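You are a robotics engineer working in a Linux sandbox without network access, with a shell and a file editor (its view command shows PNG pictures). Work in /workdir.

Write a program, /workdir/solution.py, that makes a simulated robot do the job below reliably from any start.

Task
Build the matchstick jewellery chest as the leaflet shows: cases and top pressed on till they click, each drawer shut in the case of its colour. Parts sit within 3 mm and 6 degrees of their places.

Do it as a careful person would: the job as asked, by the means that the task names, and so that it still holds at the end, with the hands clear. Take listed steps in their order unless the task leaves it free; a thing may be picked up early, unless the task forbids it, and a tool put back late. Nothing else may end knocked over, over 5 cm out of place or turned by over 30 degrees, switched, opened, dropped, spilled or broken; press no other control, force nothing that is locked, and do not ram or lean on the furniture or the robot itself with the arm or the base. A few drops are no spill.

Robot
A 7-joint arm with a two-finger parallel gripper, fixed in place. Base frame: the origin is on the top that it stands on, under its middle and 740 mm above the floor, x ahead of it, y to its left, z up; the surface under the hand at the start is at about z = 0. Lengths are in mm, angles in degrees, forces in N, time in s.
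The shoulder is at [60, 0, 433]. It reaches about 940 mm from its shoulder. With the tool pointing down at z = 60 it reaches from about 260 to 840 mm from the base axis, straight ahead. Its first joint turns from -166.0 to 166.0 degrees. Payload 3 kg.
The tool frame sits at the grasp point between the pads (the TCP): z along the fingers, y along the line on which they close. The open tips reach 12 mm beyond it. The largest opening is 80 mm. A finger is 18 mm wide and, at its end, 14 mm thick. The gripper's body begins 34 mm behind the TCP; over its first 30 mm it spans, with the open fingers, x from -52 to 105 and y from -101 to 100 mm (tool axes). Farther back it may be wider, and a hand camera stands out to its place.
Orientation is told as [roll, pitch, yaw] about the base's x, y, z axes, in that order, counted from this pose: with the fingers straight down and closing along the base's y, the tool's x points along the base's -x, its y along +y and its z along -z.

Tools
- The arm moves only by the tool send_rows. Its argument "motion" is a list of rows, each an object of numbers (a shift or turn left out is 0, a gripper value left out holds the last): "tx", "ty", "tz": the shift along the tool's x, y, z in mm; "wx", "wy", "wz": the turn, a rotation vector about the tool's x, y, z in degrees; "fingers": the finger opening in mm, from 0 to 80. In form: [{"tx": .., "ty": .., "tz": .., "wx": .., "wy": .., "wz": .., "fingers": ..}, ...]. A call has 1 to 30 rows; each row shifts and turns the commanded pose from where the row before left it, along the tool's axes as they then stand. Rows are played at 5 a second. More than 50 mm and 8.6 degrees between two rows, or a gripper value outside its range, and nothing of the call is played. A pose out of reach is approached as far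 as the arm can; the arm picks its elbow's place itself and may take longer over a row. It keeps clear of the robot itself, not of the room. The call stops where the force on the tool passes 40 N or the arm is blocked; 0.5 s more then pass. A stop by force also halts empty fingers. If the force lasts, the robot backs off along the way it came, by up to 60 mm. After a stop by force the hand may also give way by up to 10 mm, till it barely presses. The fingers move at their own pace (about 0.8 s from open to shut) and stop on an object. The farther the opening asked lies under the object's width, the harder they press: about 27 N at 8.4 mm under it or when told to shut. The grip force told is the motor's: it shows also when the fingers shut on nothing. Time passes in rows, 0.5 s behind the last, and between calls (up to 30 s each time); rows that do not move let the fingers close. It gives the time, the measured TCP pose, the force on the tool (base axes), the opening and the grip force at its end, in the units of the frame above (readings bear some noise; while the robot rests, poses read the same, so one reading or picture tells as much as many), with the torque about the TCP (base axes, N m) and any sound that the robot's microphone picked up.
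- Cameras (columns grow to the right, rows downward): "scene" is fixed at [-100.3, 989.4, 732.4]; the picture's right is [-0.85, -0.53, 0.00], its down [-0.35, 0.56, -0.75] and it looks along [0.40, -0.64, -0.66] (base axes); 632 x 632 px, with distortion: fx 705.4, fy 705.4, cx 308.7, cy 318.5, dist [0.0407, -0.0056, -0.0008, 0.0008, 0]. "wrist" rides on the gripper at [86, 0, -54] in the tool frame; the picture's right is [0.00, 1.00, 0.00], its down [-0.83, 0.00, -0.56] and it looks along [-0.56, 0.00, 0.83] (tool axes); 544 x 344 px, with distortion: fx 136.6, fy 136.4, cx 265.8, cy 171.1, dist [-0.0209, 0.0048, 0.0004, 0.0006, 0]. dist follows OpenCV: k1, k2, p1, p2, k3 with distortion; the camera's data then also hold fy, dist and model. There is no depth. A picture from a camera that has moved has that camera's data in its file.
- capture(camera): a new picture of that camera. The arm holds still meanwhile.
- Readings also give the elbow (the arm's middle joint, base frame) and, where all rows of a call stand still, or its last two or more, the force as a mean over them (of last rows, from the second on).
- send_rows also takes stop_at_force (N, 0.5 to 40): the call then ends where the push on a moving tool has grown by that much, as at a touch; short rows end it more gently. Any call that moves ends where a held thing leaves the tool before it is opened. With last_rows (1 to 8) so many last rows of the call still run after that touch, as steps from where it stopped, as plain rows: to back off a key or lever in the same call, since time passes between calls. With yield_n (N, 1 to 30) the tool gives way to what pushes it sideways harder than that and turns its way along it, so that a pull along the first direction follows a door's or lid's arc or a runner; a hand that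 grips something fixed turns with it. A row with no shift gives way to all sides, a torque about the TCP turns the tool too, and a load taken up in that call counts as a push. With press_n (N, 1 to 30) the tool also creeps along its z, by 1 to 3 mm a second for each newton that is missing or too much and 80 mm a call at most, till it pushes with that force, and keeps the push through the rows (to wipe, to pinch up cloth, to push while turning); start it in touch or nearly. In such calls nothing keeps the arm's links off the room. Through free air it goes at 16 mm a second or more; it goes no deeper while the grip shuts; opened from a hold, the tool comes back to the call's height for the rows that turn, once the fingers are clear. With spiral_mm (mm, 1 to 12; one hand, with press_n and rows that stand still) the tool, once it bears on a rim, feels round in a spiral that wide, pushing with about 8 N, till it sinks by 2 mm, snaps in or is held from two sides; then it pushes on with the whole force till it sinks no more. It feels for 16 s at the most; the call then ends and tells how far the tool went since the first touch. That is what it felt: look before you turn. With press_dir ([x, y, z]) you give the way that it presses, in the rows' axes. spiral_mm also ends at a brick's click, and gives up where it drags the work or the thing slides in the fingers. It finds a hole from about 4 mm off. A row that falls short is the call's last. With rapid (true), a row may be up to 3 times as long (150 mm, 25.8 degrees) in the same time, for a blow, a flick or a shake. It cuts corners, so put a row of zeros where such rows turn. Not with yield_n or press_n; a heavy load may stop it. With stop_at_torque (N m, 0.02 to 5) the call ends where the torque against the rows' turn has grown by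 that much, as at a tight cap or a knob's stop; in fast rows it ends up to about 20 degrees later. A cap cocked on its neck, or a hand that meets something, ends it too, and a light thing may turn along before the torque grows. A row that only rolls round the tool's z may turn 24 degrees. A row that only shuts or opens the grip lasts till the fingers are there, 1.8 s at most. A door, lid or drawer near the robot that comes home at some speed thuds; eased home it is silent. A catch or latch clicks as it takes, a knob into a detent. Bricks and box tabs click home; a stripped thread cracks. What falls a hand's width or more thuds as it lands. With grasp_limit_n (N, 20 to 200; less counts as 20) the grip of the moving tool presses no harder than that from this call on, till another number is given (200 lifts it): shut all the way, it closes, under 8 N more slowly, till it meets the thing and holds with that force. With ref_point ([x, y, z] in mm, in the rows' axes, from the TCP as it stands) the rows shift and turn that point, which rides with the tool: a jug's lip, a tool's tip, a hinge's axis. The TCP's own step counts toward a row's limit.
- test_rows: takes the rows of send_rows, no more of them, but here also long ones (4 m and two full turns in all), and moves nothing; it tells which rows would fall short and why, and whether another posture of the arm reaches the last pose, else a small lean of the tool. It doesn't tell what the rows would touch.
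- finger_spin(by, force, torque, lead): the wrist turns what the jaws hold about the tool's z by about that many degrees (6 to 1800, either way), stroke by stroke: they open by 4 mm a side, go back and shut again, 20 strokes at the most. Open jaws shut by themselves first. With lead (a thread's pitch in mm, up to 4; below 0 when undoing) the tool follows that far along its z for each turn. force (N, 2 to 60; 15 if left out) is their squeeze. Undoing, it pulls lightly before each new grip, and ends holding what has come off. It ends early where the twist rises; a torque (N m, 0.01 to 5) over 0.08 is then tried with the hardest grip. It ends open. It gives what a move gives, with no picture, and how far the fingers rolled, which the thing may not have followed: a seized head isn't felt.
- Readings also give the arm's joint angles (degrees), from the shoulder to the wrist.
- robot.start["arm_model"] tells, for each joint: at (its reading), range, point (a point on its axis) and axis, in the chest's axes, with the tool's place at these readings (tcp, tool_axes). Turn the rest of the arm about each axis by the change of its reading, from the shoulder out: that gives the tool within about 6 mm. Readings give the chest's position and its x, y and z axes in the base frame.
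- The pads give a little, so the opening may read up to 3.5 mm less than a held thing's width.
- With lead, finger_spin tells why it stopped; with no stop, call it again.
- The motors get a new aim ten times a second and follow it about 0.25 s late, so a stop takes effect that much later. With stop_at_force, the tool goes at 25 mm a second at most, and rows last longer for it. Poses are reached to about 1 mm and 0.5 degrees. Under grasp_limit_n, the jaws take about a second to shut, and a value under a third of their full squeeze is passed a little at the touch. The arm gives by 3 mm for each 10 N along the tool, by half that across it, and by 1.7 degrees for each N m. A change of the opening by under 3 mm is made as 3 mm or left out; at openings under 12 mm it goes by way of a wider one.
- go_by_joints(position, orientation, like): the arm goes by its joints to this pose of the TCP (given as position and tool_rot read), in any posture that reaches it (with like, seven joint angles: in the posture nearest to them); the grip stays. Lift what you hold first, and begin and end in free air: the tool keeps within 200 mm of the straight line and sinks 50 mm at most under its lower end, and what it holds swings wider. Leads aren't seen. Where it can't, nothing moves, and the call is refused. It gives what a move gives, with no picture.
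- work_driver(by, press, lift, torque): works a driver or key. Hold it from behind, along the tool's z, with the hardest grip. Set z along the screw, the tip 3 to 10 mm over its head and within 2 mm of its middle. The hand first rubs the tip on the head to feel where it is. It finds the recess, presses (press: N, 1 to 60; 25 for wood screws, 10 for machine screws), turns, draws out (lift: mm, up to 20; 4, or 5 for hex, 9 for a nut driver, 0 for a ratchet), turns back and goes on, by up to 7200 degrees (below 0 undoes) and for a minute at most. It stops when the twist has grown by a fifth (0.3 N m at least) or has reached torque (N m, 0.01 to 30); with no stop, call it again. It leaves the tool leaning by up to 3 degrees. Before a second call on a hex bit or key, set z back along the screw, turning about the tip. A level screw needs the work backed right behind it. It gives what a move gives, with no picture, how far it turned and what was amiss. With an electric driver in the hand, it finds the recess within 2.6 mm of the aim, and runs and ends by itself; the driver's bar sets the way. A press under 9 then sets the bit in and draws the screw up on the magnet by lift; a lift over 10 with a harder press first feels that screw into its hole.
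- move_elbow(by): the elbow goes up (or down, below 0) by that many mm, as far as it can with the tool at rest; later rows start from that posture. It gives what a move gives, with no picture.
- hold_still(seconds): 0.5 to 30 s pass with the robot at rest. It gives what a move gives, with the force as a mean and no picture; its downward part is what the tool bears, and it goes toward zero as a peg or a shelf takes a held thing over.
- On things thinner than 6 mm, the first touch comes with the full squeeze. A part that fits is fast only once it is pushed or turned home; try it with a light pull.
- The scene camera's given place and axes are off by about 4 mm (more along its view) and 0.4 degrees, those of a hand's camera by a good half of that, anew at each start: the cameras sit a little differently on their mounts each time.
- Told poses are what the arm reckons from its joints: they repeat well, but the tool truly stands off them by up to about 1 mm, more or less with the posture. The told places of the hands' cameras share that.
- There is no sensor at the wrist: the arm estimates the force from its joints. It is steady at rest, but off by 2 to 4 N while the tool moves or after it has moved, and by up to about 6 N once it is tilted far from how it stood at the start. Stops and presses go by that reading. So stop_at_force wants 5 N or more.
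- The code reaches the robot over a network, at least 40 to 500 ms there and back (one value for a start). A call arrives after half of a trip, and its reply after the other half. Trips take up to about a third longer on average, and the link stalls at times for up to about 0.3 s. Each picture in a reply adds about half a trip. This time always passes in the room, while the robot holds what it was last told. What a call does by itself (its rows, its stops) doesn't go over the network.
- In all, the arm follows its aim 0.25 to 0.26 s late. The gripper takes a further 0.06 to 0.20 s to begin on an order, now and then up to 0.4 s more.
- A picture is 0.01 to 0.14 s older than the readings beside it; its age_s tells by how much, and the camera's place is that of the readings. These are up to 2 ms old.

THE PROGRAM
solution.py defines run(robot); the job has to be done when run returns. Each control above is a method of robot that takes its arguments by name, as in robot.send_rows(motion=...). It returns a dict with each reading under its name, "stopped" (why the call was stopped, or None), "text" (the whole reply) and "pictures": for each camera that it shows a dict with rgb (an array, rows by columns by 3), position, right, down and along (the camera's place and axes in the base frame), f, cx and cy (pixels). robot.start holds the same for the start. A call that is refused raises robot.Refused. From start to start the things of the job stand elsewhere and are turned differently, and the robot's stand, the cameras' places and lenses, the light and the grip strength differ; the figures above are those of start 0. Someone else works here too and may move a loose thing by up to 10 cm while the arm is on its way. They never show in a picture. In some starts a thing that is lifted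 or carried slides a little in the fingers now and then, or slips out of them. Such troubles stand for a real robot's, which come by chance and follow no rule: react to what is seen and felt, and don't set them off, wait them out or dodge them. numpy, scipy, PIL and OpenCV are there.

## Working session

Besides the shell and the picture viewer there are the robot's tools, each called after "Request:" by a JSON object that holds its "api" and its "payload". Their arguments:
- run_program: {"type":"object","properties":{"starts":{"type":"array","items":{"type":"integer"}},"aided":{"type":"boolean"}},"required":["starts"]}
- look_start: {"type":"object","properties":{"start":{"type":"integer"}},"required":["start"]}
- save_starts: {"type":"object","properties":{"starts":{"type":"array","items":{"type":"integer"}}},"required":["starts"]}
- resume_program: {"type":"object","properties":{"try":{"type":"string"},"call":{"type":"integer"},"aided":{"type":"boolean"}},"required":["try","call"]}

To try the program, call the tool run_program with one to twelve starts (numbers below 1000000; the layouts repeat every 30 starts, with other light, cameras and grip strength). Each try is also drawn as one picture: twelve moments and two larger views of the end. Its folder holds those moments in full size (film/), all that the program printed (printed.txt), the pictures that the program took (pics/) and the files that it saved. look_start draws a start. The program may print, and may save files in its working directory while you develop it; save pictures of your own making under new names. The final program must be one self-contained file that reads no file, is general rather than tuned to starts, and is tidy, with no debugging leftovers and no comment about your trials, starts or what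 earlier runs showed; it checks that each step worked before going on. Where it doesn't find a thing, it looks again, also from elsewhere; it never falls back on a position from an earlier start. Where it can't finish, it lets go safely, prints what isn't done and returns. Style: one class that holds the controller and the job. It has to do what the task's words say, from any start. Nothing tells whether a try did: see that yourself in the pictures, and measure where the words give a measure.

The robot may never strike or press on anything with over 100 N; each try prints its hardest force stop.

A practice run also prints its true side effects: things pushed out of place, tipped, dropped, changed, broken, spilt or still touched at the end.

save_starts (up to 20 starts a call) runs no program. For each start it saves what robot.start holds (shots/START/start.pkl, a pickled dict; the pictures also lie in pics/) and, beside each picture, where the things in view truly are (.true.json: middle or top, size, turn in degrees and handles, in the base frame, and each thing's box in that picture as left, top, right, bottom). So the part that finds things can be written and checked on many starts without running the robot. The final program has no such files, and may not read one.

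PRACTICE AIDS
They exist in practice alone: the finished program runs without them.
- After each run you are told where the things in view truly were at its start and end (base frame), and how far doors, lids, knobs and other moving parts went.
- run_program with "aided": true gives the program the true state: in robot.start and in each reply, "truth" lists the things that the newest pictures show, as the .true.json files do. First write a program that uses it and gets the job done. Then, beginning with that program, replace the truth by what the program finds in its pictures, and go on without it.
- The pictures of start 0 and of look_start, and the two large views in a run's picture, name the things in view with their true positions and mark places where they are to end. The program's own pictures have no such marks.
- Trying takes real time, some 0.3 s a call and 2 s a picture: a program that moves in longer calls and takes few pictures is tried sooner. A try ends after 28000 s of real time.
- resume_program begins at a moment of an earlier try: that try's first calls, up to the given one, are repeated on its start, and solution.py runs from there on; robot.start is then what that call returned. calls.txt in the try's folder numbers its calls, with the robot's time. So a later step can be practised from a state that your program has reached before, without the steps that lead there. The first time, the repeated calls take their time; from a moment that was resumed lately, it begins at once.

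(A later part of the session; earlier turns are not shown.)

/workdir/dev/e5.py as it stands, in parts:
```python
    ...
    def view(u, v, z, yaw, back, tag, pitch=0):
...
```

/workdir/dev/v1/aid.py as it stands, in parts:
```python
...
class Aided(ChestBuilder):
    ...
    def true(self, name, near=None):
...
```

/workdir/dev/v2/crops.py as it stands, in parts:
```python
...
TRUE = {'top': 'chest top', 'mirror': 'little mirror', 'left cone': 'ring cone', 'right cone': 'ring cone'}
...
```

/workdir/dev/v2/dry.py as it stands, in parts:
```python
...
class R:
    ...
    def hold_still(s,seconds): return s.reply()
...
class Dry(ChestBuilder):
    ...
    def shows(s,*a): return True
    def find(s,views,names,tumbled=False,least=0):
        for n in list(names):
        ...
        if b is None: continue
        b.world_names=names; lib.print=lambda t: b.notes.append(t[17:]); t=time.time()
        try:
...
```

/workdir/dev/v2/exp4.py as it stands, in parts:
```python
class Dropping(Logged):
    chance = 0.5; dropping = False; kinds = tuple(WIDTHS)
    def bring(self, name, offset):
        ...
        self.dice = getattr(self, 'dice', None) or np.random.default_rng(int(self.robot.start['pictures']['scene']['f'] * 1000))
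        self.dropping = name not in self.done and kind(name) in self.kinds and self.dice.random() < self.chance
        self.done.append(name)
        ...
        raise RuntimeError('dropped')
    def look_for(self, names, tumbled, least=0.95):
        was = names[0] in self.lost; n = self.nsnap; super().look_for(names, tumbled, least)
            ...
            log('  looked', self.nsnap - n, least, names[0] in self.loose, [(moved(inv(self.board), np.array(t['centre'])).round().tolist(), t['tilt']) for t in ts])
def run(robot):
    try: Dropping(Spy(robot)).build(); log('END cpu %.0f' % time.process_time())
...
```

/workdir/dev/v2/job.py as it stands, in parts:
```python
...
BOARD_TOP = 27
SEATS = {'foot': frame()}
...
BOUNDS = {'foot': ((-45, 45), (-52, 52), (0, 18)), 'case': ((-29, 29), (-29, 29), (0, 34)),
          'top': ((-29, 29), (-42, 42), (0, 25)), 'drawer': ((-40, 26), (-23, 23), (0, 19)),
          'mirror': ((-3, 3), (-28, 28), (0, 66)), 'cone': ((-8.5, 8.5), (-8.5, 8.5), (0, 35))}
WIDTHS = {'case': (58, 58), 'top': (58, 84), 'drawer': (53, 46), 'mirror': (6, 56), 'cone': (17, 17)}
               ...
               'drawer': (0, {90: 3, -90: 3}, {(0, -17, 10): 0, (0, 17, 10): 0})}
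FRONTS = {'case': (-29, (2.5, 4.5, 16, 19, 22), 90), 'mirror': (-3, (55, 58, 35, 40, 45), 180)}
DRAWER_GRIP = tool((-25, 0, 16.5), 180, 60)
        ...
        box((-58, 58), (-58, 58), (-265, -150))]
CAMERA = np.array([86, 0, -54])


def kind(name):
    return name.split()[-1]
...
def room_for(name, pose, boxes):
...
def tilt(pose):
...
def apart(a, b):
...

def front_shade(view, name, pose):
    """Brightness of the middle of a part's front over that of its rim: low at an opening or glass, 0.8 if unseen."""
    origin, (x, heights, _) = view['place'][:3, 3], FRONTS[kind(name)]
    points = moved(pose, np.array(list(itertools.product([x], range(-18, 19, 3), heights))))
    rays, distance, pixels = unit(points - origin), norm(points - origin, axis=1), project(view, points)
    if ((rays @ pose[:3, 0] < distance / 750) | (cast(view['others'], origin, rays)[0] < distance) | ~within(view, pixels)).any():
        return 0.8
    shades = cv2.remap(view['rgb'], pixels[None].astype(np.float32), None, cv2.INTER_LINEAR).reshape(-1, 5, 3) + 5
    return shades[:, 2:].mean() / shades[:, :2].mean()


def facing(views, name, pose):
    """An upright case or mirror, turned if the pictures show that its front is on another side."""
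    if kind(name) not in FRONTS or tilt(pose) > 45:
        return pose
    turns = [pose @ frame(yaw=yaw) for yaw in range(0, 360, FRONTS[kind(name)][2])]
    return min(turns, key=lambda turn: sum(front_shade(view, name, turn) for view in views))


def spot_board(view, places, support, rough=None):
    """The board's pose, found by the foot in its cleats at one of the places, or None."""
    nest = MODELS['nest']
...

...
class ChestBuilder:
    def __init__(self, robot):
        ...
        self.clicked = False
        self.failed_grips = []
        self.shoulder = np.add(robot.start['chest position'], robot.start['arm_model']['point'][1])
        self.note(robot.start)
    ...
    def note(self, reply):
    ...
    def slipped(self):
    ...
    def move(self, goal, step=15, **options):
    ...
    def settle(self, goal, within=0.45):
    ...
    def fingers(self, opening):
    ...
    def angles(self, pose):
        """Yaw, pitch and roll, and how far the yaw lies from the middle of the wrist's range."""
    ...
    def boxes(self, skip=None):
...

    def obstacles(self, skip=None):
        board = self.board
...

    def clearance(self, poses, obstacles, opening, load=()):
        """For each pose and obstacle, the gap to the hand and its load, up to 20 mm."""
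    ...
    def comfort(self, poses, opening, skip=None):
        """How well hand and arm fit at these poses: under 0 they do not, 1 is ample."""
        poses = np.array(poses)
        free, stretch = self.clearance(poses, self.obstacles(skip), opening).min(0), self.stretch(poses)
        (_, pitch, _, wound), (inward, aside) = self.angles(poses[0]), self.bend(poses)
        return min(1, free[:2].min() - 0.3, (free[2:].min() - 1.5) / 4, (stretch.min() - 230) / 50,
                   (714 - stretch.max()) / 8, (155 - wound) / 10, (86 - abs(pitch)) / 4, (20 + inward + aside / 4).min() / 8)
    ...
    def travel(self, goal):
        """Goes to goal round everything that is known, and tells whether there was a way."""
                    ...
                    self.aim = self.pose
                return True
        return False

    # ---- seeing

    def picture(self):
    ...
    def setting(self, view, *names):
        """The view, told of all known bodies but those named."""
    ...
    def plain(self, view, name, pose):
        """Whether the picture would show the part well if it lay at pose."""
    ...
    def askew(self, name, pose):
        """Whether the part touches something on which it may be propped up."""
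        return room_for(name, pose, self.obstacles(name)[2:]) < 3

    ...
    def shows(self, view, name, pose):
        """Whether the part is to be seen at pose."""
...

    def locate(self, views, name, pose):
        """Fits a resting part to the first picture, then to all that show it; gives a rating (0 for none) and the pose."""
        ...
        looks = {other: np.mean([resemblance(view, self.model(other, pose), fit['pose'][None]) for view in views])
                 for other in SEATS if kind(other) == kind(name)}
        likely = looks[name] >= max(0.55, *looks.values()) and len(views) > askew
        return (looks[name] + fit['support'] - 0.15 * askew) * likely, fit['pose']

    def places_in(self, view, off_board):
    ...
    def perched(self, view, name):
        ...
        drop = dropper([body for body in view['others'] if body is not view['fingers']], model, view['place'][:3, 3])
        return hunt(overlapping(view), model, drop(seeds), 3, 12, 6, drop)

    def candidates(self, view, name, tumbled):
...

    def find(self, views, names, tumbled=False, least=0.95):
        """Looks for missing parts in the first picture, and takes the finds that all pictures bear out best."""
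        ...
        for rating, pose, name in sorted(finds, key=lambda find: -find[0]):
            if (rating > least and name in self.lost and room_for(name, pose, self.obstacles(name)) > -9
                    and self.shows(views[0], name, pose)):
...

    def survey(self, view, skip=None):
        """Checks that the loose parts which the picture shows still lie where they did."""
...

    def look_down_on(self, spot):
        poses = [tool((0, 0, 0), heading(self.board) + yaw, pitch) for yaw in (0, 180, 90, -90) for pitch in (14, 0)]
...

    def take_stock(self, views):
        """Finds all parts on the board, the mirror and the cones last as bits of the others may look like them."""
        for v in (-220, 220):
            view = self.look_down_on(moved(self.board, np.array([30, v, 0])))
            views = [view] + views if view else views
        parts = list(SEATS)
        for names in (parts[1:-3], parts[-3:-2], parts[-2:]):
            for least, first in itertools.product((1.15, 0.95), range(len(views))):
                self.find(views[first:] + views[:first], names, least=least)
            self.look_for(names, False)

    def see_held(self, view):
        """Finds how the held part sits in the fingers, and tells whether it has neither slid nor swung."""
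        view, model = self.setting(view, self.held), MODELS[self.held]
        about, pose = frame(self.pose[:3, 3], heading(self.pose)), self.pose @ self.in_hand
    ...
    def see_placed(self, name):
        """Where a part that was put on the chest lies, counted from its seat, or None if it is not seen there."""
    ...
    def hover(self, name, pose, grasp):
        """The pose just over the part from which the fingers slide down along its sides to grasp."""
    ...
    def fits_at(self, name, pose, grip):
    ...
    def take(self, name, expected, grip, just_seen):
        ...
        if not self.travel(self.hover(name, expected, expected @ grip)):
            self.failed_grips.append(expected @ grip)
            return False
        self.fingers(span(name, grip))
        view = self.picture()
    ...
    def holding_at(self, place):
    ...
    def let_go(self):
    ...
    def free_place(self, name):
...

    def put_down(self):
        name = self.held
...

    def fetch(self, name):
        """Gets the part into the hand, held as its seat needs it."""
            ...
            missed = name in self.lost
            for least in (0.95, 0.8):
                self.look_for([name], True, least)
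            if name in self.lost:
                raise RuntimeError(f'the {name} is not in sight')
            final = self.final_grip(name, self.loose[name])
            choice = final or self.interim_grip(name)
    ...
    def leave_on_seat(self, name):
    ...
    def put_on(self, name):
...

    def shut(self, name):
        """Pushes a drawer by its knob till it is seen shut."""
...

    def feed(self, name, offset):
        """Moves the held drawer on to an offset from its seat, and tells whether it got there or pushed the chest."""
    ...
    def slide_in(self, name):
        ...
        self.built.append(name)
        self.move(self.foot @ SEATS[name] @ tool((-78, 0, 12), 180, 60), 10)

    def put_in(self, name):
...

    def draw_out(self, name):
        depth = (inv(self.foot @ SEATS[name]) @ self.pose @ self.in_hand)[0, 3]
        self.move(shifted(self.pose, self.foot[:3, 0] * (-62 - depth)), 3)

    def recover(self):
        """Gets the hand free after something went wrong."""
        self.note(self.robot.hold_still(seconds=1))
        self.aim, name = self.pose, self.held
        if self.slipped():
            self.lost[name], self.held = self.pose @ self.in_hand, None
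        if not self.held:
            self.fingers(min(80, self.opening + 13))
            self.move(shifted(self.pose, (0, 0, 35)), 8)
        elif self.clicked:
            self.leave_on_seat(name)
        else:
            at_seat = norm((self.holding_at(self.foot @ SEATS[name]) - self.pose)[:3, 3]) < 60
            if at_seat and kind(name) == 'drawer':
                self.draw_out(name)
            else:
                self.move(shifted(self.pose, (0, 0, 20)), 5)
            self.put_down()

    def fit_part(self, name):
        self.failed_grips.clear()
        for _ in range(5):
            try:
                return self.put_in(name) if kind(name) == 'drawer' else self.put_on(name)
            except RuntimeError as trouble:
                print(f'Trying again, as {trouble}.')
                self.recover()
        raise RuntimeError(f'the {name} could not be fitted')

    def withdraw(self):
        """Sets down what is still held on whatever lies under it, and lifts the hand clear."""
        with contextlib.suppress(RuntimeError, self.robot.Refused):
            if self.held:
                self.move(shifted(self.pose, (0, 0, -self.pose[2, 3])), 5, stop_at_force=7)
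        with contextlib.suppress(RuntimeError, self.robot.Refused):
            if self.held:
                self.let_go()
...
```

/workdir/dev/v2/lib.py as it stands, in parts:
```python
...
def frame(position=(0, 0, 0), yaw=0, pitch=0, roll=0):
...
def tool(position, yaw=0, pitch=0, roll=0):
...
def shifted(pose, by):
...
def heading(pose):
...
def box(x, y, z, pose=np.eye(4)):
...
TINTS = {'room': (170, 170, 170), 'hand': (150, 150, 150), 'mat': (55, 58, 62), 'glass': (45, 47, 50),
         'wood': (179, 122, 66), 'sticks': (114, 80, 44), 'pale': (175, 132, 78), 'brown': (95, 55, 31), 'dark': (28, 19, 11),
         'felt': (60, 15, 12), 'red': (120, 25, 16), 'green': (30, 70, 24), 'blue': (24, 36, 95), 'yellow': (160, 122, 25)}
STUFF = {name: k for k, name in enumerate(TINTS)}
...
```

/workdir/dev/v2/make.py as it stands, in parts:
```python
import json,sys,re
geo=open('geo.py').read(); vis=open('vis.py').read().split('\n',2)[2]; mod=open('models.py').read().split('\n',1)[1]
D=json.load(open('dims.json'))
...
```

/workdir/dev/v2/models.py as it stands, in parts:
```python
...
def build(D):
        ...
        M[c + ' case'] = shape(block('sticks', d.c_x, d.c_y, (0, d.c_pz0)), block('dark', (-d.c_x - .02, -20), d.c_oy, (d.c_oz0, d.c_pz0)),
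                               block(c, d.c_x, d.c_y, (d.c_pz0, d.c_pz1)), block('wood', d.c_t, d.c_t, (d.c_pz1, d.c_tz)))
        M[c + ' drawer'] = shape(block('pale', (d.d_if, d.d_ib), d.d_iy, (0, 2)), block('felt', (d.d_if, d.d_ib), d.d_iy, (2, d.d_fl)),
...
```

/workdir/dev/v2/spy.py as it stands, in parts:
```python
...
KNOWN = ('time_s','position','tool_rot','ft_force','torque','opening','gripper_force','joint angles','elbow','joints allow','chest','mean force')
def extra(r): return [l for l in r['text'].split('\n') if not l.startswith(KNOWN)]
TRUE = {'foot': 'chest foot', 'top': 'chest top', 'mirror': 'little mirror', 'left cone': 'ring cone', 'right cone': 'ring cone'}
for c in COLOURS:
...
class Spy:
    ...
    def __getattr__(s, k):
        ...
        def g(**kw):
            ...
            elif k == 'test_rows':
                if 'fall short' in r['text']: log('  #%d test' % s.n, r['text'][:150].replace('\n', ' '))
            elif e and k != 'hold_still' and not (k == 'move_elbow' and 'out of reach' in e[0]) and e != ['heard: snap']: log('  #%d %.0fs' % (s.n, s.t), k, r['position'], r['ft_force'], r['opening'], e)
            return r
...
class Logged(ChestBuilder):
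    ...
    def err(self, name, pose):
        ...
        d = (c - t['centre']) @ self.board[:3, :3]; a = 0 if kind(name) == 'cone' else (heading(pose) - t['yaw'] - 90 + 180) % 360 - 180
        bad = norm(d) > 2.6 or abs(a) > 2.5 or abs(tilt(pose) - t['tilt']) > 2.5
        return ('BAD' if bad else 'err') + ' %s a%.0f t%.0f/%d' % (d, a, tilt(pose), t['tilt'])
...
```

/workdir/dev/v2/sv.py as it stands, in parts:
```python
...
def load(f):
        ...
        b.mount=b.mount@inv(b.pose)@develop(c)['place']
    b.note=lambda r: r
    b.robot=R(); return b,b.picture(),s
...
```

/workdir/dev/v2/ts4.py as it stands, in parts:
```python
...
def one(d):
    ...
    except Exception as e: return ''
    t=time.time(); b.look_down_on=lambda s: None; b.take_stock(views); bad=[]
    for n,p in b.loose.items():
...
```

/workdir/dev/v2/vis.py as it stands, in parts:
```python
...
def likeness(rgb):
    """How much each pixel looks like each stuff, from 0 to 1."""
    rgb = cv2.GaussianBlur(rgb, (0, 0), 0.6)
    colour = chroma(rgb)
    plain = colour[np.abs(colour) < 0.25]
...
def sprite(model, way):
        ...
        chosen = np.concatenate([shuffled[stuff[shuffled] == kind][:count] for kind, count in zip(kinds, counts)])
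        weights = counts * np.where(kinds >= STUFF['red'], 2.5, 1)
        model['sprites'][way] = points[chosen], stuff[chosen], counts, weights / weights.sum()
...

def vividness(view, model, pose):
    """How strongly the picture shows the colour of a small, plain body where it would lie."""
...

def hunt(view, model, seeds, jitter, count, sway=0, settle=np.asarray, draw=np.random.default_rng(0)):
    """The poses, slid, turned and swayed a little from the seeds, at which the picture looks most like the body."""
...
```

```bash
cd /workdir/dev/v2 && export OMP_NUM_THREADS=1 && python - <<'EOF'
j=open('job.py').read()
def rep(a,b,n=1):
    global j
    assert j.count(a)==n,(a,j.count(a)); j=j.replace(a,b)
# front test
rep("FRONTS = {'case': (-29, (2.5, 4.5, 16, 19, 22), 90), 'mirror': (-3, (55, 58, 35, 40, 45), 180)}",
    "FRONTS = {'case': (-29, 26.5, (10, 25), 90), 'mirror': (-3, 25, (24, 49), 180)}")
old=j[j.index('def front_shade('):j.index('def spot_board(')]
rep(old,'''def front_shade(view, name, pose):
    """Brightness of a part's front just inside its rim over that of the rim: low at an opening or glass, 0.75 if unseen."""
    origin, (x, rim, (low, high), _) = view['place'][:3, 3], FRONTS[kind(name)]
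    points = moved(pose, np.array(list(itertools.product([x], (-rim, rim, *range(-19, 20, 2)), np.linspace(low, high, 8)))))
    rays, distance, pixels = unit(points - origin), norm(points - origin, axis=1), project(view, points)
    if ((rays @ pose[:3, 0] < distance / 750) | (cast(view['others'], origin, rays)[0] < distance) | ~within(view, pixels)).any():
        return 0.75
    shades = cv2.remap(view['rgb'], pixels[None].astype(np.float32), None, cv2.INTER_LINEAR)[0].mean(1) + 5
    deepest = shades[16:][np.argsort(distance[16:])[:60]]
    return min(1, deepest.mean() / shades[:16].mean())


def facing(views, name, pose):
    """A case or the mirror, turned if the pictures show that its front is on another side."""
    if kind(name) not in FRONTS:
        return pose
    turns = [pose @ frame(yaw=yaw) for yaw in range(0, 360, FRONTS[kind(name)][3])]
    return min(turns, key=lambda turn: sum(front_shade(view, name, turn) for view in views))


''')
old=j[j.index('    def obstacles('):j.index('    def clearance(')]
rep(old,'''    def things(self, skip=None):
        """Boxes round the parts, the cleats, the leaflet and the mirror's holder."""
        fixed = [box((-57, 57), (-64, 64), (0, 10), self.board),
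                 box((0, 60), (-400, 400), (0, 400), self.board @ frame((197, 0, -27), pitch=36))]
        if self.holder is not None and skip != 'mirror':
            fixed.append(box((-10, 10), (-34, 34), (0, 10), self.holder))
        return fixed + self.boxes(skip)

    def obstacles(self, skip=None):
        """Boxes round the board, the table, the robot's base and the things."""
        return [box((-120, 180), (-340, 340), (-60, 0), self.board), box((-2000, 2000), (-2000, 2000), (-90, -27), self.board),
                box((-200, 152), (-133, 218), (0, 103))] + self.things(skip)

''')
rep("return room_for(name, pose, self.obstacles(name)[2:]) < 3","return room_for(name, pose, self.things(name)) < 3")
rep("room_for(name, pose, self.obstacles(name)) > -9","room_for(name, pose, self.things(name)) > -9")
rep('''                 for other in SEATS if kind(other) == kind(name)}
        likely = looks[name] >= max(0.55, *looks.values()) and len(views) > askew
        return (looks[name] + fit['support'] - 0.15 * askew) * likely, fit['pose']
''','''                 for other in (name, *self.lost) if kind(other) == kind(name)}
        return (looks[name] + fit['support'] - 0.1 * askew) * (looks[name] >= max(looks.values())), fit['pose']
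''')
rep("        return hunt(overlapping(view), model, drop(seeds), 3, 12, 6, drop)\n",
    "        return [pose for pose in hunt(overlapping(view), model, drop(seeds), 3, 12, 6, drop) if self.askew(name, pose)]\n")
open('job.py','w').write(j)
m=open('models.py').read()
m=m.replace("block('wood', d.c_t, d.c_t, (d.c_pz1, d.c_tz)))","block('wood', d.c_t, d.c_t, (d.c_pz1, d.c_tz)), block('wood', 24.5, 24.5, (-.02, 0)))")
open('models.py','w').write(m)
EOF
python make.py spy.py exp4.py
cat > t22.py <<'EOF'
"""front shades of true fronts and other sides, over saved snaps"""
import glob,re,collections
from sv import *
np.set_printoptions(suppress=True,precision=2,linewidth=200)
def one(d):
    out=[]; fs=sorted(glob.glob(d+'/snap_*')); L=[load(f) for f in fs[:28]]; true={}
    for b,v,s in L:
        if s['tag']=='take': true.update({n:p for n,p in b.loose.items()})
    for b,v,s in L[5:]:
        for name in b.loose or true:
            if kind(name) in FRONTS and s['tag'] in('take','look_down_on'):
                w=b.setting(v,name); pose=true[name]
                if not b.plain(w,name,pose) or not b.shows(v,name,pose): continue
                pose=search(w,MODELS[name],pose,pose,(3,3,.3,0,0,3),7,2)['pose']
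                for y in range(0,360,FRONTS[kind(name)][3]):
                    r=front_shade(w,name,pose@frame(yaw=y))
                    if r!=.75: out.append((kind(name),y==0,r))
    return out
if __name__=='__main__':
    from multiprocessing import Pool
    R=sum(Pool(2).map(one,glob.glob('/workdir/runs/034_*')+glob.glob('/workdir/runs/031_*')),[])
    for kd in FRONTS:
        for f in (True,False):
            a=[r[2] for r in R if r[:2]==(kd,f)]; print(kd,f,len(a),np.percentile(a,(0,2,10,50,90,98,100)) if a else '')
EOF
python t22.py
cat > tp.py <<'EOF'
"""tp.py RUN START ks NAME: single-view candidates on snaps"""
import sys,time
from crops import *
np.set_printoptions(suppress=True,precision=0,linewidth=200)
for x in sys.argv[1].split(';'):
    run,st,k,name=x.strip().split(' ',3); b,v,s=load(snapfiles(run,st)[int(k)]); w=b.setting(v)
    R=sorted([b.locate([w],name,p) for p in b.candidates(w,name,True)],key=lambda r:-r[0])
    tr=[(x['centre'],x['yaw']+90,x['tilt']) for x in s['truth'] if x['name']==TRUE[name]]
    print(st,k,tr[:1],[('%.2f'%r,bool(b.shows(v,name,p)),moved(p,np.array(BOUNDS[kind(name)]).mean(1)),round(heading(p)),round(tilt(p))) for r,p in R[:3]])
EOF
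python tp.py "35 203 15 red case;35 203 52 blue case;35 212 14 red case;35 212 27 blue case;35 212 28 blue case;35 212 29 blue case;35 212 30 blue case;35 210 17 green case;35 210 8 red case;35 213 18 blue case;34 208 14 red case"
```

```text
case True 116 [0.07 0.09 0.11 0.15 0.37 0.45 0.48]
case False 65 [0.57 0.63 0.67 1.   1.   1.   1.  ]
mirror True 25 [0.2  0.21 0.22 0.26 0.4  0.41 0.41]
mirror False 0 
203 15 [([202.0, 691.0, 44.0], 176.0, 180)] [('1.23', True, array([202., 692.,  42.]), 86, 180), ('1.19', True, array([202., 692.,  42.]), 176, 180), ('1.12', True, array([202., 692.,  42.]), -4, 180)]
203 52 [([216.0, 521.0, 44.0], 2.0, 0)] [('1.03', True, array([215., 521.,  43.]), 2, 6), ('1.01', True, array([214., 522.,  44.]), 1, 8), ('0.97', True, array([218., 519.,  47.]), 0, 12)]
212 14 [([237.0, 750.0, 44.0], -1.0, 0)] [('1.10', True, array([237., 751.,  44.]), 0, 0), ('1.00', True, array([242., 732.,  56.]), -1, 90), ('0.78', True, array([288., 521.,  65.]), 3, 159)]
212 27 [([268.0, 610.0, 44.0], 181.0, 180)] [('0.82', True, array([280., 486., 112.]), -90, 179), ('0.75', False, array([269., 611.,  43.]), -179, 180), ('0.72', True, array([285., 485., 116.]), 90, 175)]
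212 28 [([268.0, 610.0, 44.0], 181.0, 180)] [('0.78', True, array([253., 469., 110.]), 0, 154), ('0.72', True, array([260., 480., 112.]), 138, 154), ('0.72', True, array([254., 478., 109.]), -107, 161)]
212 29 [([268.0, 610.0, 44.0], 181.0, 180)] [('0.76', True, array([207., 477.,  63.]), -130, 132), ('0.76', True, array([273., 612.,  42.]), 1, 180), ('0.76', True, array([273., 612.,  42.]), 1, 180)]
212 30 [([268.0, 610.0, 44.0], 181.0, 180)] [('0.96', True, array([259., 454., 138.]), -104, 117), ('0.93', True, array([269., 611.,  42.]), 1, 180), ('0.93', True, array([268., 611.,  42.]), -89, 180)]
210 17 [([348.0, 507.0, 44.0], 2.0, 0)] [('1.16', True, array([346., 507.,  45.]), 3, 4), ('1.15', True, array([347., 506.,  45.]), 2, 4), ('1.13', True, array([346., 507.,  44.]), 2, 2)]
210 8 [([317.0, 550.0, 56.0], 26.0, 90)] [('1.26', True, array([315., 550.,  55.]), 26, 90), ('1.25', True, array([315., 550.,  55.]), 26, 90), ('1.25', True, array([315., 550.,  55.]), 26, 90)]
213 18 [([274.0, 612.0, 44.0], 182.0, 180)] [('1.38', True, array([272., 614.,  43.]), 92, 180), ('1.35', True, array([272., 614.,  43.]), -178, 180), ('1.33', True, array([272., 614.,  43.]), 2, 180)]
208 14 [([286.0, 543.0, 53.0], -2.0, 20)] [('1.36', True, array([287., 543.,  54.]), -2, 20), ('1.36', True, array([287., 543.,  53.]), -1, 20), ('1.36', True, array([287., 543.,  54.]), -1, 20)]
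```

```bash
cd /workdir/dev/v2 && export OMP_NUM_THREADS=1 && cat > t23.py <<'EOF'
from sv import *
np.set_printoptions(suppress=True,precision=2,linewidth=200)
ims=[]
for k in (27,29):
    b,v,s=load(snapfiles(35,212)[k]); name='blue case'; pose=frame((269,611,27),181)@resting(name,180,0); near=b.setting(v)
    way=tuple(np.rint(4*unit((v['place'][:3,3]-pose[:3,3]-pose[:3,:3]@MODELS[name]['middle'])@pose[:3,:3])).astype(int))
    pts,stuff,counts,w=sprite(MODELS[name],way); px=np.rint(project(v,moved(pose,pts))).astype(int)
    l=near['likeness'][stuff,px[:,1],px[:,0]]
    print([(list(TINTS)[t],round(float(l[stuff==t].mean()),2),np.median(v['rgb'][px[:,1],px[:,0]][stuff==t],0).round().astype(int).tolist(),round(float(ww),2)) for t,ww in zip(np.unique(stuff),w)])
    ims+=[v['rgb'].clip(0,255).astype(np.uint8),np.dstack([255*v['likeness'][STUFF['wood']]]*3).astype(np.uint8)]
montage(ims,2)
EOF
python t23.py
```

```text
[('room', 0.71, [52, 53, 62], 0.24), ('wood', 0.42, [253, 226, 160], 0.32), ('sticks', 0.52, [229, 191, 137], 0.28), ('blue', 0.0, [28, 19, 18], 0.16)]
[('room', 0.58, [47, 50, 56], 0.24), ('wood', 0.42, [248, 224, 170], 0.3), ('sticks', 0.71, [98, 68, 38], 0.29), ('blue', 0.08, [16, 9, 11], 0.18)]
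```

View /workdir/tmp/a.png

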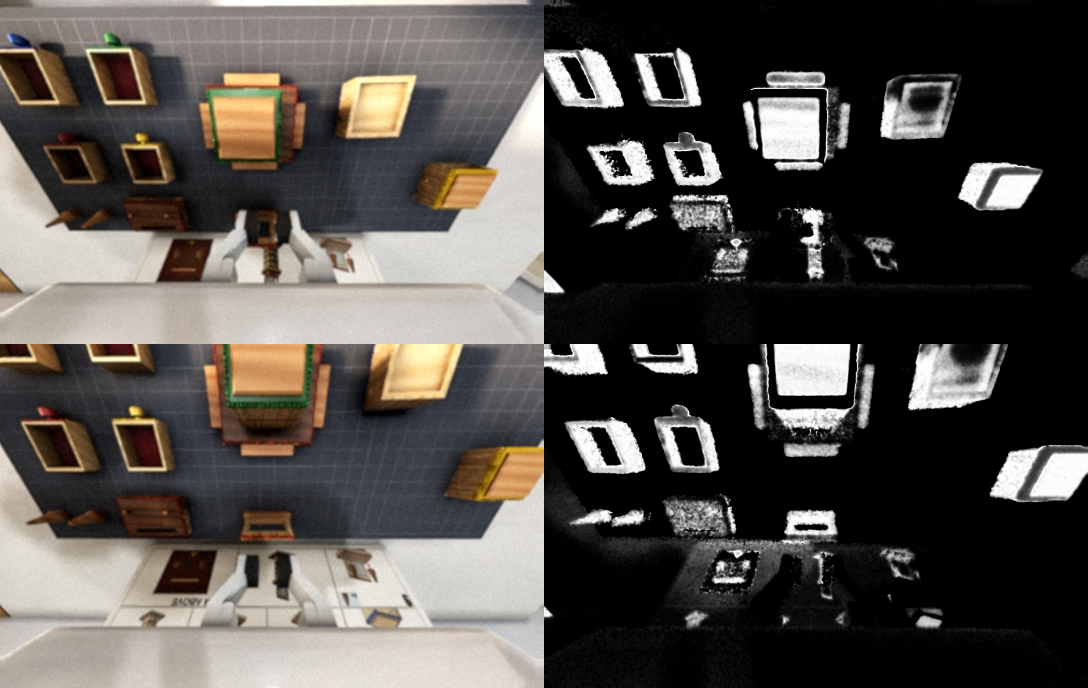

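```bash
cd /workdir/dev/v2 && export OMP_NUM_THREADS=1 && python - <<'EOF'
v=open('vis.py').read()
a="    rgb = cv2.GaussianBlur(rgb, (0, 0), 0.6)\n"
assert a in v
v=v.replace(a,a+"""    red, green, blue = np.moveaxis(rgb, 2, 0)
    unclipped = green * np.minimum(1.25, (green / (blue + 1)) ** 0.7)
    rgb[..., 0] += np.clip((red - 225) / 20, 0, 1) * np.maximum(unclipped - red, 0)
""")
a="np.where(kinds >= STUFF['red'], 2.5, 1)"
assert a in v
v=v.replace(a,"np.where(kinds >= STUFF['red'], 2.5 if way[2] > -2 else 0.5, 1)")
open('vis.py','w').write(v)
j=open('job.py').read()
def rep(a,b,n=1):
    global j
    assert j.count(a)==n,(a,j.count(a)); j=j.replace(a,b)
def between(a,b): return j[j.index(a):j.index(b)]
rep("0.75 if unseen","0.55 if unseen"); rep("        return 0.75\n","        return 0.55\n")
rep("return min(1, deepest.mean() / shades[:16].mean())","return np.clip(deepest.mean() / shades[:16].mean(), 0.2, 0.8)")
rep(between('    def find(self','    def survey('),'''    def finds(self, views, names, tumbled, firsts=1):
        """Where the first pictures seem to show missing parts, as (rating, pose, name), the best borne out by all first."""
        known, finds = [self.setting(view) for view in views if names], []
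        for k, name in itertools.product(range(firsts), names):
            for pose in self.candidates(known[k], name, tumbled):
                if all(apart(pose, other) > 5 for _, other, named in finds if named == name):
                    finds.append((*self.locate(known[k:] + known[:k], name, pose), name))
        return sorted((find for find in finds if room_for(find[2], find[1], self.things(find[2])) > -9), key=lambda find: -find[0])

    def found(self, name, pose):
        del self.lost[name]
        self.loose[name] = pose
        if name == 'mirror' and self.holder is None:
            self.holder = pose

    def find(self, views, names, least=0.95):
        """Looks in the first picture for missing parts that stand upright on the board."""
        for rating, pose, name in self.finds(views, [name for name in names if name in self.lost], False):
            if rating > least and name in self.lost and room_for(name, pose, self.boxes()) > -5 and self.shows(views[0], name, pose):
                self.found(name, pose)

''')
rep(between('    def look_down_on(','    def take_stock('),'''    def look_down_on(self, spot, heights=(190, 250, 330)):
        """A list with a picture from over the spot, empty if the arm does not get there."""
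        poses = [tool((0, 0, 0), heading(self.board) + yaw, pitch) for yaw in (0, 180, 90, -90) for pitch in (14, 0)]
        poses.sort(key=lambda pose: abs(self.angles(shifted(pose, spot))[0] - self.angles(self.pose)[0]))
        for height, pose in itertools.product(heights, poses):
            pose = shifted(pose, np.r_[spot[:2], BOARD_TOP + height] - pose[:3, :3] @ CAMERA)
            if self.comfort([pose], self.opening + 25) > 0.9 and self.travel(pose):
                view = self.picture()
                self.survey(view)
                return [view]
        return []

    def look_round(self, pose):
        """Pictures from the four sides of a pose."""
        level = frame(pose[:3, 3], heading(pose))
        return [view for x, y in ((1, 0), (0, 1), (-1, 0), (0, -1))
                for view in self.look_down_on(moved(level, 95 * np.array([x, y, 0])), (150, 190, 250, 330))]

    def track_down(self, name):
        """Looks for a part that fell or was moved, and makes sure of each likely find from all sides."""
        last, tried = self.lost[name][:3, 3], []
        for spot in sorted([last, *moved(self.board, np.r_[OVER_BOARD, ROUND_BOARD])], key=lambda spot: norm((spot - last)[:2])):
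            views = self.look_down_on(spot)
            while finds := self.finds(views, [name], True, len(views)):
                rating, pose, _ = finds[0]
                if rating > 0.75 and all(norm((pose - other)[:3, 3]) > 45 for other in tried):
                    tried.append(pose)
                    views = self.look_round(pose)
                elif rating > 0.88 and len(views) > 1:
                    return self.found(name, pose)
                else:
                    break
        raise RuntimeError(f'the {name} is not in sight')

''')
rep(between('    def take_stock(','    def see_held('),'''    def take_stock(self, views):
        """Finds all parts on the board, the mirror and the cones last as bits of the others may look like them."""
        for v in (-220, 220):
            views = self.look_down_on(moved(self.board, np.array([30, v, 0]))) + views
        parts = list(SEATS)
        for names in (parts[1:-3], parts[-3:-2], parts[-2:]):
            for least, first in itertools.product((1.15, 0.95), range(len(views))):
                self.find(views[first:] + views[:first], names, least)
            for spot in moved(self.board, OVER_BOARD):
                if self.lost.keys() & names:
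                    views = self.look_down_on(spot) + views
                    self.find(views, names)

''')
rep("CAMERA = np.array([86, 0, -54])\n","""CAMERA = np.array([86, 0, -54])
OVER_BOARD = np.array([(u, v, 0) for u, v in ((130, -260), (-60, -230), (70, 0), (-40, 260), (120, 200), (-70, 0))])
ROUND_BOARD = np.array([(u, v, 0) for u, v in ((-210, 0), (-210, 220), (-210, -220), (30, 430), (30, -430))])
""")
rep('''            for least in (0.95, 0.8):
                self.look_for([name], True, least)
            if name in self.lost:
                raise RuntimeError(f'the {name} is not in sight')
''','''            if missed:
                self.track_down(name)
''')
rep("        self.failed_grips = []\n","        self.failed_grips, self.unreached = [], []\n")
rep('''                return True
        return False

    # ---- seeing''','''                return True
        self.unreached.append(goal)
        return False

    # ---- seeing''')
rep('''        poses = np.array(poses)
        free, stretch''','''        poses = np.array(poses)
        if any(apart(poses[-1], goal) < 25 for goal in self.unreached):
            return -1
        free, stretch''')
rep('''            self.failed_grips.append(expected @ grip)
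            return False
''','''            return False
''')
rep(between('    def put_down(','    def fetch('),'''    def set_on(self, place):
        """Lowers the held part to a place and lets go. It counts as lost if it met something on the way."""
        name = self.held
        try:
            self.move(shifted(self.holding_at(place), (0, 0, 2)), 5, stop_at_force=9)
            self.move(shifted(self.holding_at(place), (0, 0, -0.5)), 2)
            self.loose[name] = place
        except RuntimeError:
            self.lost[name] = place
        self.let_go()
        self.move(self.hover(name, place, self.pose))

    def put_down(self):
        name = self.held
        for _ in range(6):
            place = self.free_place(name)
            if place is not None and self.travel(self.hover(name, place, self.holding_at(place))):
                view = self.picture()
                self.see_held(view)
                self.survey(view)
                self.find([view], self.lost)
                if room_for(name, place, self.boxes()) > 10 and self.fits_at(name, place, inv(self.in_hand)) > 0:
                    return self.set_on(place)
        raise RuntimeError(f'no room to put the {name} down')

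''')
rep(between('    def draw_out(','    def withdraw('),'''    def draw_out(self, name):
        depth = (inv(self.foot @ SEATS[name]) @ self.pose @ self.in_hand)[0, 3]
        self.move(shifted(self.pose, self.foot[:3, 0] * (-62 - depth)), 3)

    def recover(self, name):
        """Gets the hand free after something went wrong."""
        self.note(self.robot.hold_still(seconds=1))
        self.aim = self.pose
        at_case = self.held and kind(name) == 'drawer' and apart(self.holding_at(self.foot @ SEATS[name]), self.pose) < 60
        if self.slipped():
            self.lost[name], self.held = self.pose @ self.in_hand, None
        if self.held and self.clicked:
            self.leave_on_seat(name)
        elif self.held:
            if at_case:
                self.draw_out(name)
            else:
                self.move(shifted(self.pose, (0, 0, 20)), 5)
            self.put_down()
            if name in self.loose:
                self.lost[name] = self.loose.pop(name)
        elif at_case:
            self.fingers(54)
            self.move(self.at_knob(name, -78, 15), 10)
            if self.see_placed(name) is not None:
                del self.lost[name]
                self.built.append(name)
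        else:
            self.fingers(min(80, self.opening + 13))
            self.move(shifted(self.pose, (0, 0, 35)), 8)

    def fit_part(self, name):
        self.failed_grips, self.unreached = [], []
        for attempt in range(6):
            try:
                if attempt:
                    self.recover(name)
                return self.put_in(name) if kind(name) == 'drawer' else self.put_on(name)
            except RuntimeError as trouble:
                print(f'Trouble: {trouble}.')
        raise RuntimeError(f'the {name} could not be fitted')

''')
rep(between('    def shut(','    def feed('),'''    def at_knob(self, name, x, z=9.5):
        return self.foot @ SEATS[name] @ tool((x, 0, z), 180, 60)

    def shut(self, name):
        """Pushes a drawer by its knob till it is seen shut."""
        self.fingers(0)
        for stop in (-53.5, -52.5, -51.5):
            self.move(self.at_knob(name, -78), 10)
            self.move(self.at_knob(name, stop - 4), 3)
            self.settle(self.at_knob(name, stop))
            self.move(self.at_knob(name, -78, 15), 10)
            offset = self.see_placed(name)
            if offset is not None and offset[0, 3] > -1.3:
                return
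        raise RuntimeError(f'the {name} does not shut')

''')
rep("self.move(self.foot @ SEATS[name] @ tool((-78, 0, 12), 180, 60), 10)","self.move(self.at_knob(name, -78, 12), 10)")
open('job.py','w').write(j)
s=open('spy.py').read()
a=s[s.index("    def find(self"):s.index("    def locate(self")]
s=s.replace(a,'''    def found(self, name, pose):
        e = self.err(name, pose); super().found(name, pose)
        if self.built[1:] or len(self.lost) < 2 or e.startswith('BAD'): log('  FOUND', self.nsnap - 1, name, vec(inv(self.board) @ pose)[:3], e, '%.2f' % next(r for r, p in RATED[::-1] if p is pose))
    def take_stock(self, views):
        super().take_stock(views); log('take stock', self.nsnap, 'cpu %.0f' % time.process_time())
        if self.lost: log('  NOT IN STOCK', list(self.lost))
    def track_down(self, name):
        n = self.nsnap; t = time.process_time()
        try: super().track_down(name)
        finally:
            ts = [t for t in self.robot.truth if t['name'] == TRUE[name]]
            log('  looked', self.nsnap - n, '%.0fs' % (time.process_time() - t), name in self.loose, [(moved(inv(self.board), np.array(t['centre'])).round().tolist(), t['tilt']) for t in ts])
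''')
s=s.replace("if 'fall short' in r['text']: log('  #%d test' % s.n, r['text'][:150].replace('\\n', ' '))","if 'fall short' in r['text']: log('  #%d test' % s.n, r['text'][:100].replace('\\n', ' '))")
s=s.replace("def extra(r): return [l for l in r['text'].split('\\n') if not l.startswith(KNOWN)]","def extra(r): return [l for l in r['text'].split('\\n') if not l.startswith(KNOWN + ('stops so far',))]")
s=s.replace("bad = norm(d) > 2.6 or abs(a) > 2.5 or abs(tilt(pose) - t['tilt']) > 2.5","bad = norm(d) > 3.5 or (abs(a) > 3 and t['tilt'] < 45) or abs(tilt(pose) - t['tilt']) > 3")
open('spy.py','w').write(s)
e=open('exp4.py').read()
e=e[:e.index("    def look_for(")]+e[e.index("def run("):]
open('exp4.py','w').write(e)
d=open('dry.py').read()
d=d.replace("def find(s,views,names,tumbled=False,least=0):","def track_down(s,n): s.find(0,[n])\n    def find(s,views,names,least=0):").replace("b.notes.append(t[17:])","b.notes.append(t[9:])")
open('dry.py','w').write(d)
t=open('ts4.py').read().replace("lambda s: None","lambda s: []"); open('ts4.py','w').write(t)
t=open('sv.py').read().replace("b.note=lambda r: r","b.note=lambda r: r; b.__dict__.setdefault('unreached',[])"); open('sv.py','w').write(t)
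EOF
python make.py spy.py exp4.py; python tp.py "35 212 27 blue case;35 212 28 blue case;35 212 29 blue case;35 212 30 blue case;35 212 14 red case;35 210 8 red case"; python ts4.py 028 031 034 | grep -v "lost \[\] bad \[\]"; python dry.py std 6
```

```text
212 27 [([268.0, 610.0, 44.0], 181.0, 180)] [('1.07', True, array([269., 611.,  43.]), 91, 180), ('1.07', True, array([269., 611.,  43.]), 91, 180), ('1.07', True, array([269., 612.,  43.]), 1, 180)]
212 28 [([268.0, 610.0, 44.0], 181.0, 180)] [('1.06', True, array([268., 611.,  43.]), 91, 180), ('0.89', True, array([264., 606.,  56.]), -179, 90), ('0.78', True, array([264., 606.,  56.]), 2, 90)]
212 29 [([268.0, 610.0, 44.0], 181.0, 180)] [('1.02', True, array([268., 611.,  42.]), 92, 180), ('1.02', True, array([268., 612.,  42.]), -178, 180), ('0.98', True, array([273., 612.,  42.]), 1, 180)]
212 30 [([268.0, 610.0, 44.0], 181.0, 180)] [('1.11', True, array([269., 611.,  43.]), -179, 180), ('1.10', True, array([268., 611.,  42.]), 91, 180), ('1.10', True, array([268., 611.,  42.]), 91, 180)]
212 14 [([237.0, 750.0, 44.0], -1.0, 0)] [('1.11', True, array([237., 751.,  44.]), 0, 0), ('1.01', True, array([242., 732.,  56.]), -1, 90), ('0.80', True, array([284., 525.,  61.]), 93, 142)]
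210 8 [([317.0, 550.0, 56.0], 26.0, 90)] [('1.30', True, array([315., 550.,  55.]), 26, 90), ('1.29', True, array([315., 550.,  55.]), 26, 90), ('1.29', True, array([315., 550.,  55.]), 26, 90)]
028 1 21s lost ['left cone'] bad []
028 10 32s lost [] bad [('blue case', array([-50., 156.]), 0), ('yellow drawer', array([  49., -146.]), 0)]
028 11 56s lost ['left cone'] bad [('green case', array([ 81., 160.]), -180)]

028 2 24s lost [] bad [('green case', array([ 81., 161.]), -180), ('blue case', array([-50., 163.]), 0)]
031 1 14s lost [] bad [('green case', array([ 80., 160.]), 180)]
031 11 58s lost ['mirror', 'left cone'] bad [('green case', array([ 80., 160.]), 180)]
031 2 16s lost ['left cone'] bad []
031 36 23s lost ['mirror'] bad [('left cone', array([141.,  25.]), -95)]
034 200 15s lost ['right cone'] bad [('green case', array([ 80., 160.]), -180)]
034 201 12s lost [] bad [('yellow case', array([ 77., 280.]), -1)]
034 206 17s lost ['left cone'] bad []
034 207 17s lost ['left cone'] bad []
034 208 15s lost ['red case'] bad []
034 209 21s lost ['right cone'] bad []
034 211 21s lost [] bad [('green case', array([ 80., 160.]), 180)]
0 ok A takes 16 rows 1560 24s {}
1 ok B takes 15 rows 1410 16s {}
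2 ok C takes 16 rows 1595 17s {}
3 ok D takes 16 rows 1556 17s {}
4 ok E takes 15 rows 1415 15s {}
5 ok F takes 15 rows 1451 15s {}
[(('case', True), 6), (('takes', 15), 3), (('takes', 16), 3)] time med 16.6 max 24.3
```

```bash
cd /workdir/dev/v2 && export OMP_NUM_THREADS=1 && cat > t24.py <<'EOF'
from ts import *
import lib
for run,st,name in ((34,200,'green case'),(34,211,'green case'),(31,1,'green case'),(31,36,'mirror'),(31,11,'mirror')):
    b,views=stock(run,st); ws=[b.setting(v) for v in views]; pose=b.board@frame((*STD[name],0))
    print(run,st,name)
    for w in ws:
        if b.plain(w,name,pose): print('  ',moved(inv(pose),w['place'][:3,3]).round(),[round(float(front_shade(w,name,pose@frame(yaw=y))),2) for y in range(0,360,FRONTS[kind(name)][3])],'%.2f'%resemblance(w,b.model(name,pose),pose[None])[0])
    if name=='mirror':
        for k in range(7): print([(round(r,2),(inv(b.board)@p)[:2,3].round().tolist(),round(heading(p))) for r,p,_ in b.finds(views[k:]+views[:k],[name],False)[:3]])
EOF
python t24.py
```

```text
34 200 green case
   [ -64. -161.  185.] [0.55, 0.8, 0.55, 0.55] 0.79
   [-142. -220.  143.] [0.55, 0.8, 0.55, 0.55] 0.75
   [-106. -135.  178.] [0.55, 0.8, 0.55, 0.55] 0.84
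34 211 green case
   [ -59. -159.  181.] [0.55, 0.8, 0.55, 0.55] 0.78
   [-140. -219.  138.] [0.55, 0.8, 0.55, 0.55] 0.74
   [-110. -133.  173.] [0.56, 0.8, 0.55, 0.55] 0.84
31 1 green case
   [ -57. -167.  183.] [0.55, 0.8, 0.55, 0.55] 0.78
   [-143. -223.  138.] [0.55, 0.79, 0.55, 0.55] 0.74
   [-108. -135.  174.] [0.62, 0.8, 0.55, 0.55] 0.80
31 36 mirror
   [-121.    2.  183.] [0.52, 0.55] 0.75
   [-99. -72. 138.] [0.37, 0.55] 0.76
   [-248.   -0.  183.] [0.8, 0.55] 0.71
[(np.float64(0.91), [-42.0, 288.0], -87), (np.float64(0.86), [-30.0, 289.0], -88), (np.float64(0.85), [-30.0, 289.0], -88)]
[(np.float64(0.72), [125.0, -169.0], -180), (np.float64(0.71), [125.0, -169.0], -180), (np.float64(0.7), [125.0, -177.0], -180)]
[(np.float64(1.26), [142.0, 1.0], 0), (np.float64(1.26), [142.0, 1.0], 0), (np.float64(0.89), [142.0, 1.0], -179)]
[(np.float64(0.91), [138.0, 4.0], -180), (np.float64(0.91), [142.0, 1.0], -179), (np.float64(0.89), [138.0, -4.0], -179)]
[(np.float64(0.55), [72.0, -132.0], 179), (np.float64(0.55), [72.0, -128.0], 179), (np.float64(0.49), [74.0, -129.0], 177)]
[(np.float64(0.55), [-45.0, -170.0], 140), (np.float64(0.54), [-41.0, 237.0], -145), (np.float64(0.47), [-50.0, 233.0], -88)]
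[(np.float64(0.51), [-58.0, 195.0], -93), (np.float64(0.5), [-65.0, 197.0], -94), (np.float64(0.47), [-66.0, 198.0], -89)]
31 11 mirror
   [-124.   -1.  182.] [0.51, 0.55] 0.77
   [-258.   -4.  184.] [0.8, 0.55] 0.70
[(np.float64(0.87), [-41.0, 288.0], -88), (np.float64(0.81), [-27.0, 289.0], -88), (np.float64(0.81), [-27.0, 289.0], -88)]
[(np.float64(0.66), [125.0, -168.0], -180), (np.float64(0.65), [125.0, -176.0], -179), (np.float64(0.65), [125.0, -176.0], -179)]
[(np.float64(0.85), [143.0, 0.0], -179), (np.float64(0.8), [145.0, -0.0], 175), (np.float64(0.71), [142.0, 9.0], 179)]
[(np.float64(0.86), [139.0, -0.0], -179), (np.float64(0.84), [142.0, 1.0], -180), (np.float64(0.51), [151.0, -19.0], 118)]
[(np.float64(0.47), [40.0, -143.0], -141), (np.float64(0.46), [42.0, -143.0], -135), (np.float64(0.42), [64.0, -114.0], 118)]
[(np.float64(0.53), [-40.0, 237.0], -149), (np.float64(0.49), [-42.0, 241.0], -142), (np.float64(0.44), [-49.0, 230.0], -106)]
[(np.float64(0.48), [-62.0, 195.0], 86), (np.float64(0.45), [-61.0, 197.0], -94), (np.float64(0.45), [-62.0, 196.0], -96)]
```

```bash
cd /workdir/dev/v2 && export OMP_NUM_THREADS=1 && python - <<'EOF'
j=open('job.py').read()
def rep(a,b,n=1):
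    global j
    assert j.count(a)==n,(a,j.count(a)); j=j.replace(a,b)
rep("distance / 750","distance / 620")
rep("""    shades = cv2.remap(view['rgb'], pixels[None].astype(np.float32), None, cv2.INTER_LINEAR)[0].mean(1) + 5
""","""    shades = np.maximum(colours_at(view, points) @ (1, 0, -1), 0) + 3
""")
rep('''    """Brightness of a part's front just inside its rim over that of the rim: low at an opening or glass, 0.55 if unseen."""''','''    """How brown a part's front is, compared with its rim: little at an opening or glass, 0.55 if it is not seen."""''')
rep("    return min(turns, key=lambda turn: sum(front_shade(view, name, turn) for view in views))","    return min(turns, key=lambda turn: sum(front_shade(view, name, turn) for view in views) + 0.12 * (turn is not turns[0]))")
rep("95 * np.array([x, y, 0])","110 * np.array([x, y, 0])")
open('job.py','w').write(j)
v=open('vis.py').read()
a=v[v.index("def vividness("):v.index("def hunt(")]
v=v.replace(a,'''def colours_at(view, points):
    return cv2.remap(view['rgb'], project(view, points)[None].astype(np.float32), None, cv2.INTER_LINEAR)[0]


def vividness(view, model, pose):
    """How strongly the picture shows the colour of a small, plain body where it would lie."""
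    points = moved(pose, model['middle'] + 0.7 * (model['edges'][:, 0] - model['middle']))
    return (chroma(colours_at(view, points)) * np.conj(chroma(PAINT[model['stuff'][0]]))).real.mean()


''')
open('vis.py','w').write(v)
EOF
sed -i 's/r!=.75/r!=.55/' t22.py; python make.py spy.py exp4.py; python t22.py;  python ts4.py 028 031 034 | grep -v "lost \[\] bad \[\]"
```

```text
case True 95 [0.2  0.2  0.2  0.2  0.37 0.55 0.65]
case False 64 [0.66 0.73 0.8  0.8  0.8  0.8  0.8 ]
mirror True 25 [0.2 0.2 0.2 0.2 0.2 0.2 0.2]
mirror False 0 
028 1 20s lost ['left cone'] bad []
028 10 29s lost [] bad [('blue case', array([-50., 156.]), 0), ('yellow drawer', array([  49., -146.]), 0)]
028 11 53s lost ['left cone'] bad []

028 2 22s lost [] bad [('blue case', array([-50., 163.]), 0)]
031 11 47s lost ['left cone'] bad []
031 2 17s lost ['left cone'] bad []
031 36 16s lost ['right cone'] bad []
034 200 15s lost ['left cone'] bad []
034 201 13s lost [] bad [('yellow case', array([ 77., 280.]), -1)]
034 206 16s lost ['left cone'] bad []
034 207 16s lost ['left cone'] bad []
034 208 13s lost ['red case'] bad []
034 209 21s lost ['left cone'] bad []
```

```bash
cd /workdir/dev/v2 && export OMP_NUM_THREADS=1 && python - <<'EOF'
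j=open('job.py').read()
def rep(a,b,n=1):
    global j
    assert j.count(a)==n,(a,j.count(a)); j=j.replace(a,b)
rep("""    shades = np.maximum(colours_at(view, points) @ (1, 0, -1), 0) + 3
""","""    shades = np.maximum(colours_at(view, points) @ [(1, 0.3), (0, 0.3), (-1, 0.3)], 0) + 4
""")
rep("np.clip(deepest.mean() / shades[:16].mean(), 0.2, 0.8)","np.clip(min(deepest.mean(0) / shades[:16].mean(0)), 0.2, 0.8)")
rep("How brown a part's front is, compared with its rim","How bright and brown a part's front is beside its rim")
open('job.py','w').write(j)
e=open('exp4.py').read()
e=e.replace("chance = 0.5; dropping = False; kinds = tuple(WIDTHS)","chance = {'case': 0.3, 'top': 0.5, 'drawer': 0.3, 'mirror': 0.6, 'cone': 0.5}; dropping = False").replace("kind(name) in self.kinds and self.dice.random() < self.chance","self.dice.random() < self.chance[kind(name)]")
open('exp4.py','w').write(e)
EOF
python make.py spy.py exp4.py; python t22.py; cat > ../lg.sh <<'EOF'
#!/bin/bash
for d in /workdir/runs/$1_${2:-*}; do echo == $(basename $d); grep -v -E "^  (held|chest|fed|pushed True)|^ hover.* err|^take|^PLACED.*(err|BAD)|^  FOUND [0-9] |^  FOUND 1[0-4] .*cone.* err|^mount|test would|^PRINT Trouble: dropped|^  pushed False \[[-0-9. ]* -?[012]\.[0-9]? *\] " $d/log.txt | cut -c1-150 | head -${3:-30}; done
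EOF
```

```text
case True 95 [0.2  0.2  0.2  0.2  0.25 0.37 0.38]
case False 64 [0.57 0.63 0.66 0.8  0.8  0.8  0.8 ]
mirror True 25 [0.2  0.2  0.2  0.2  0.2  0.2  0.21]
mirror False 0 
```

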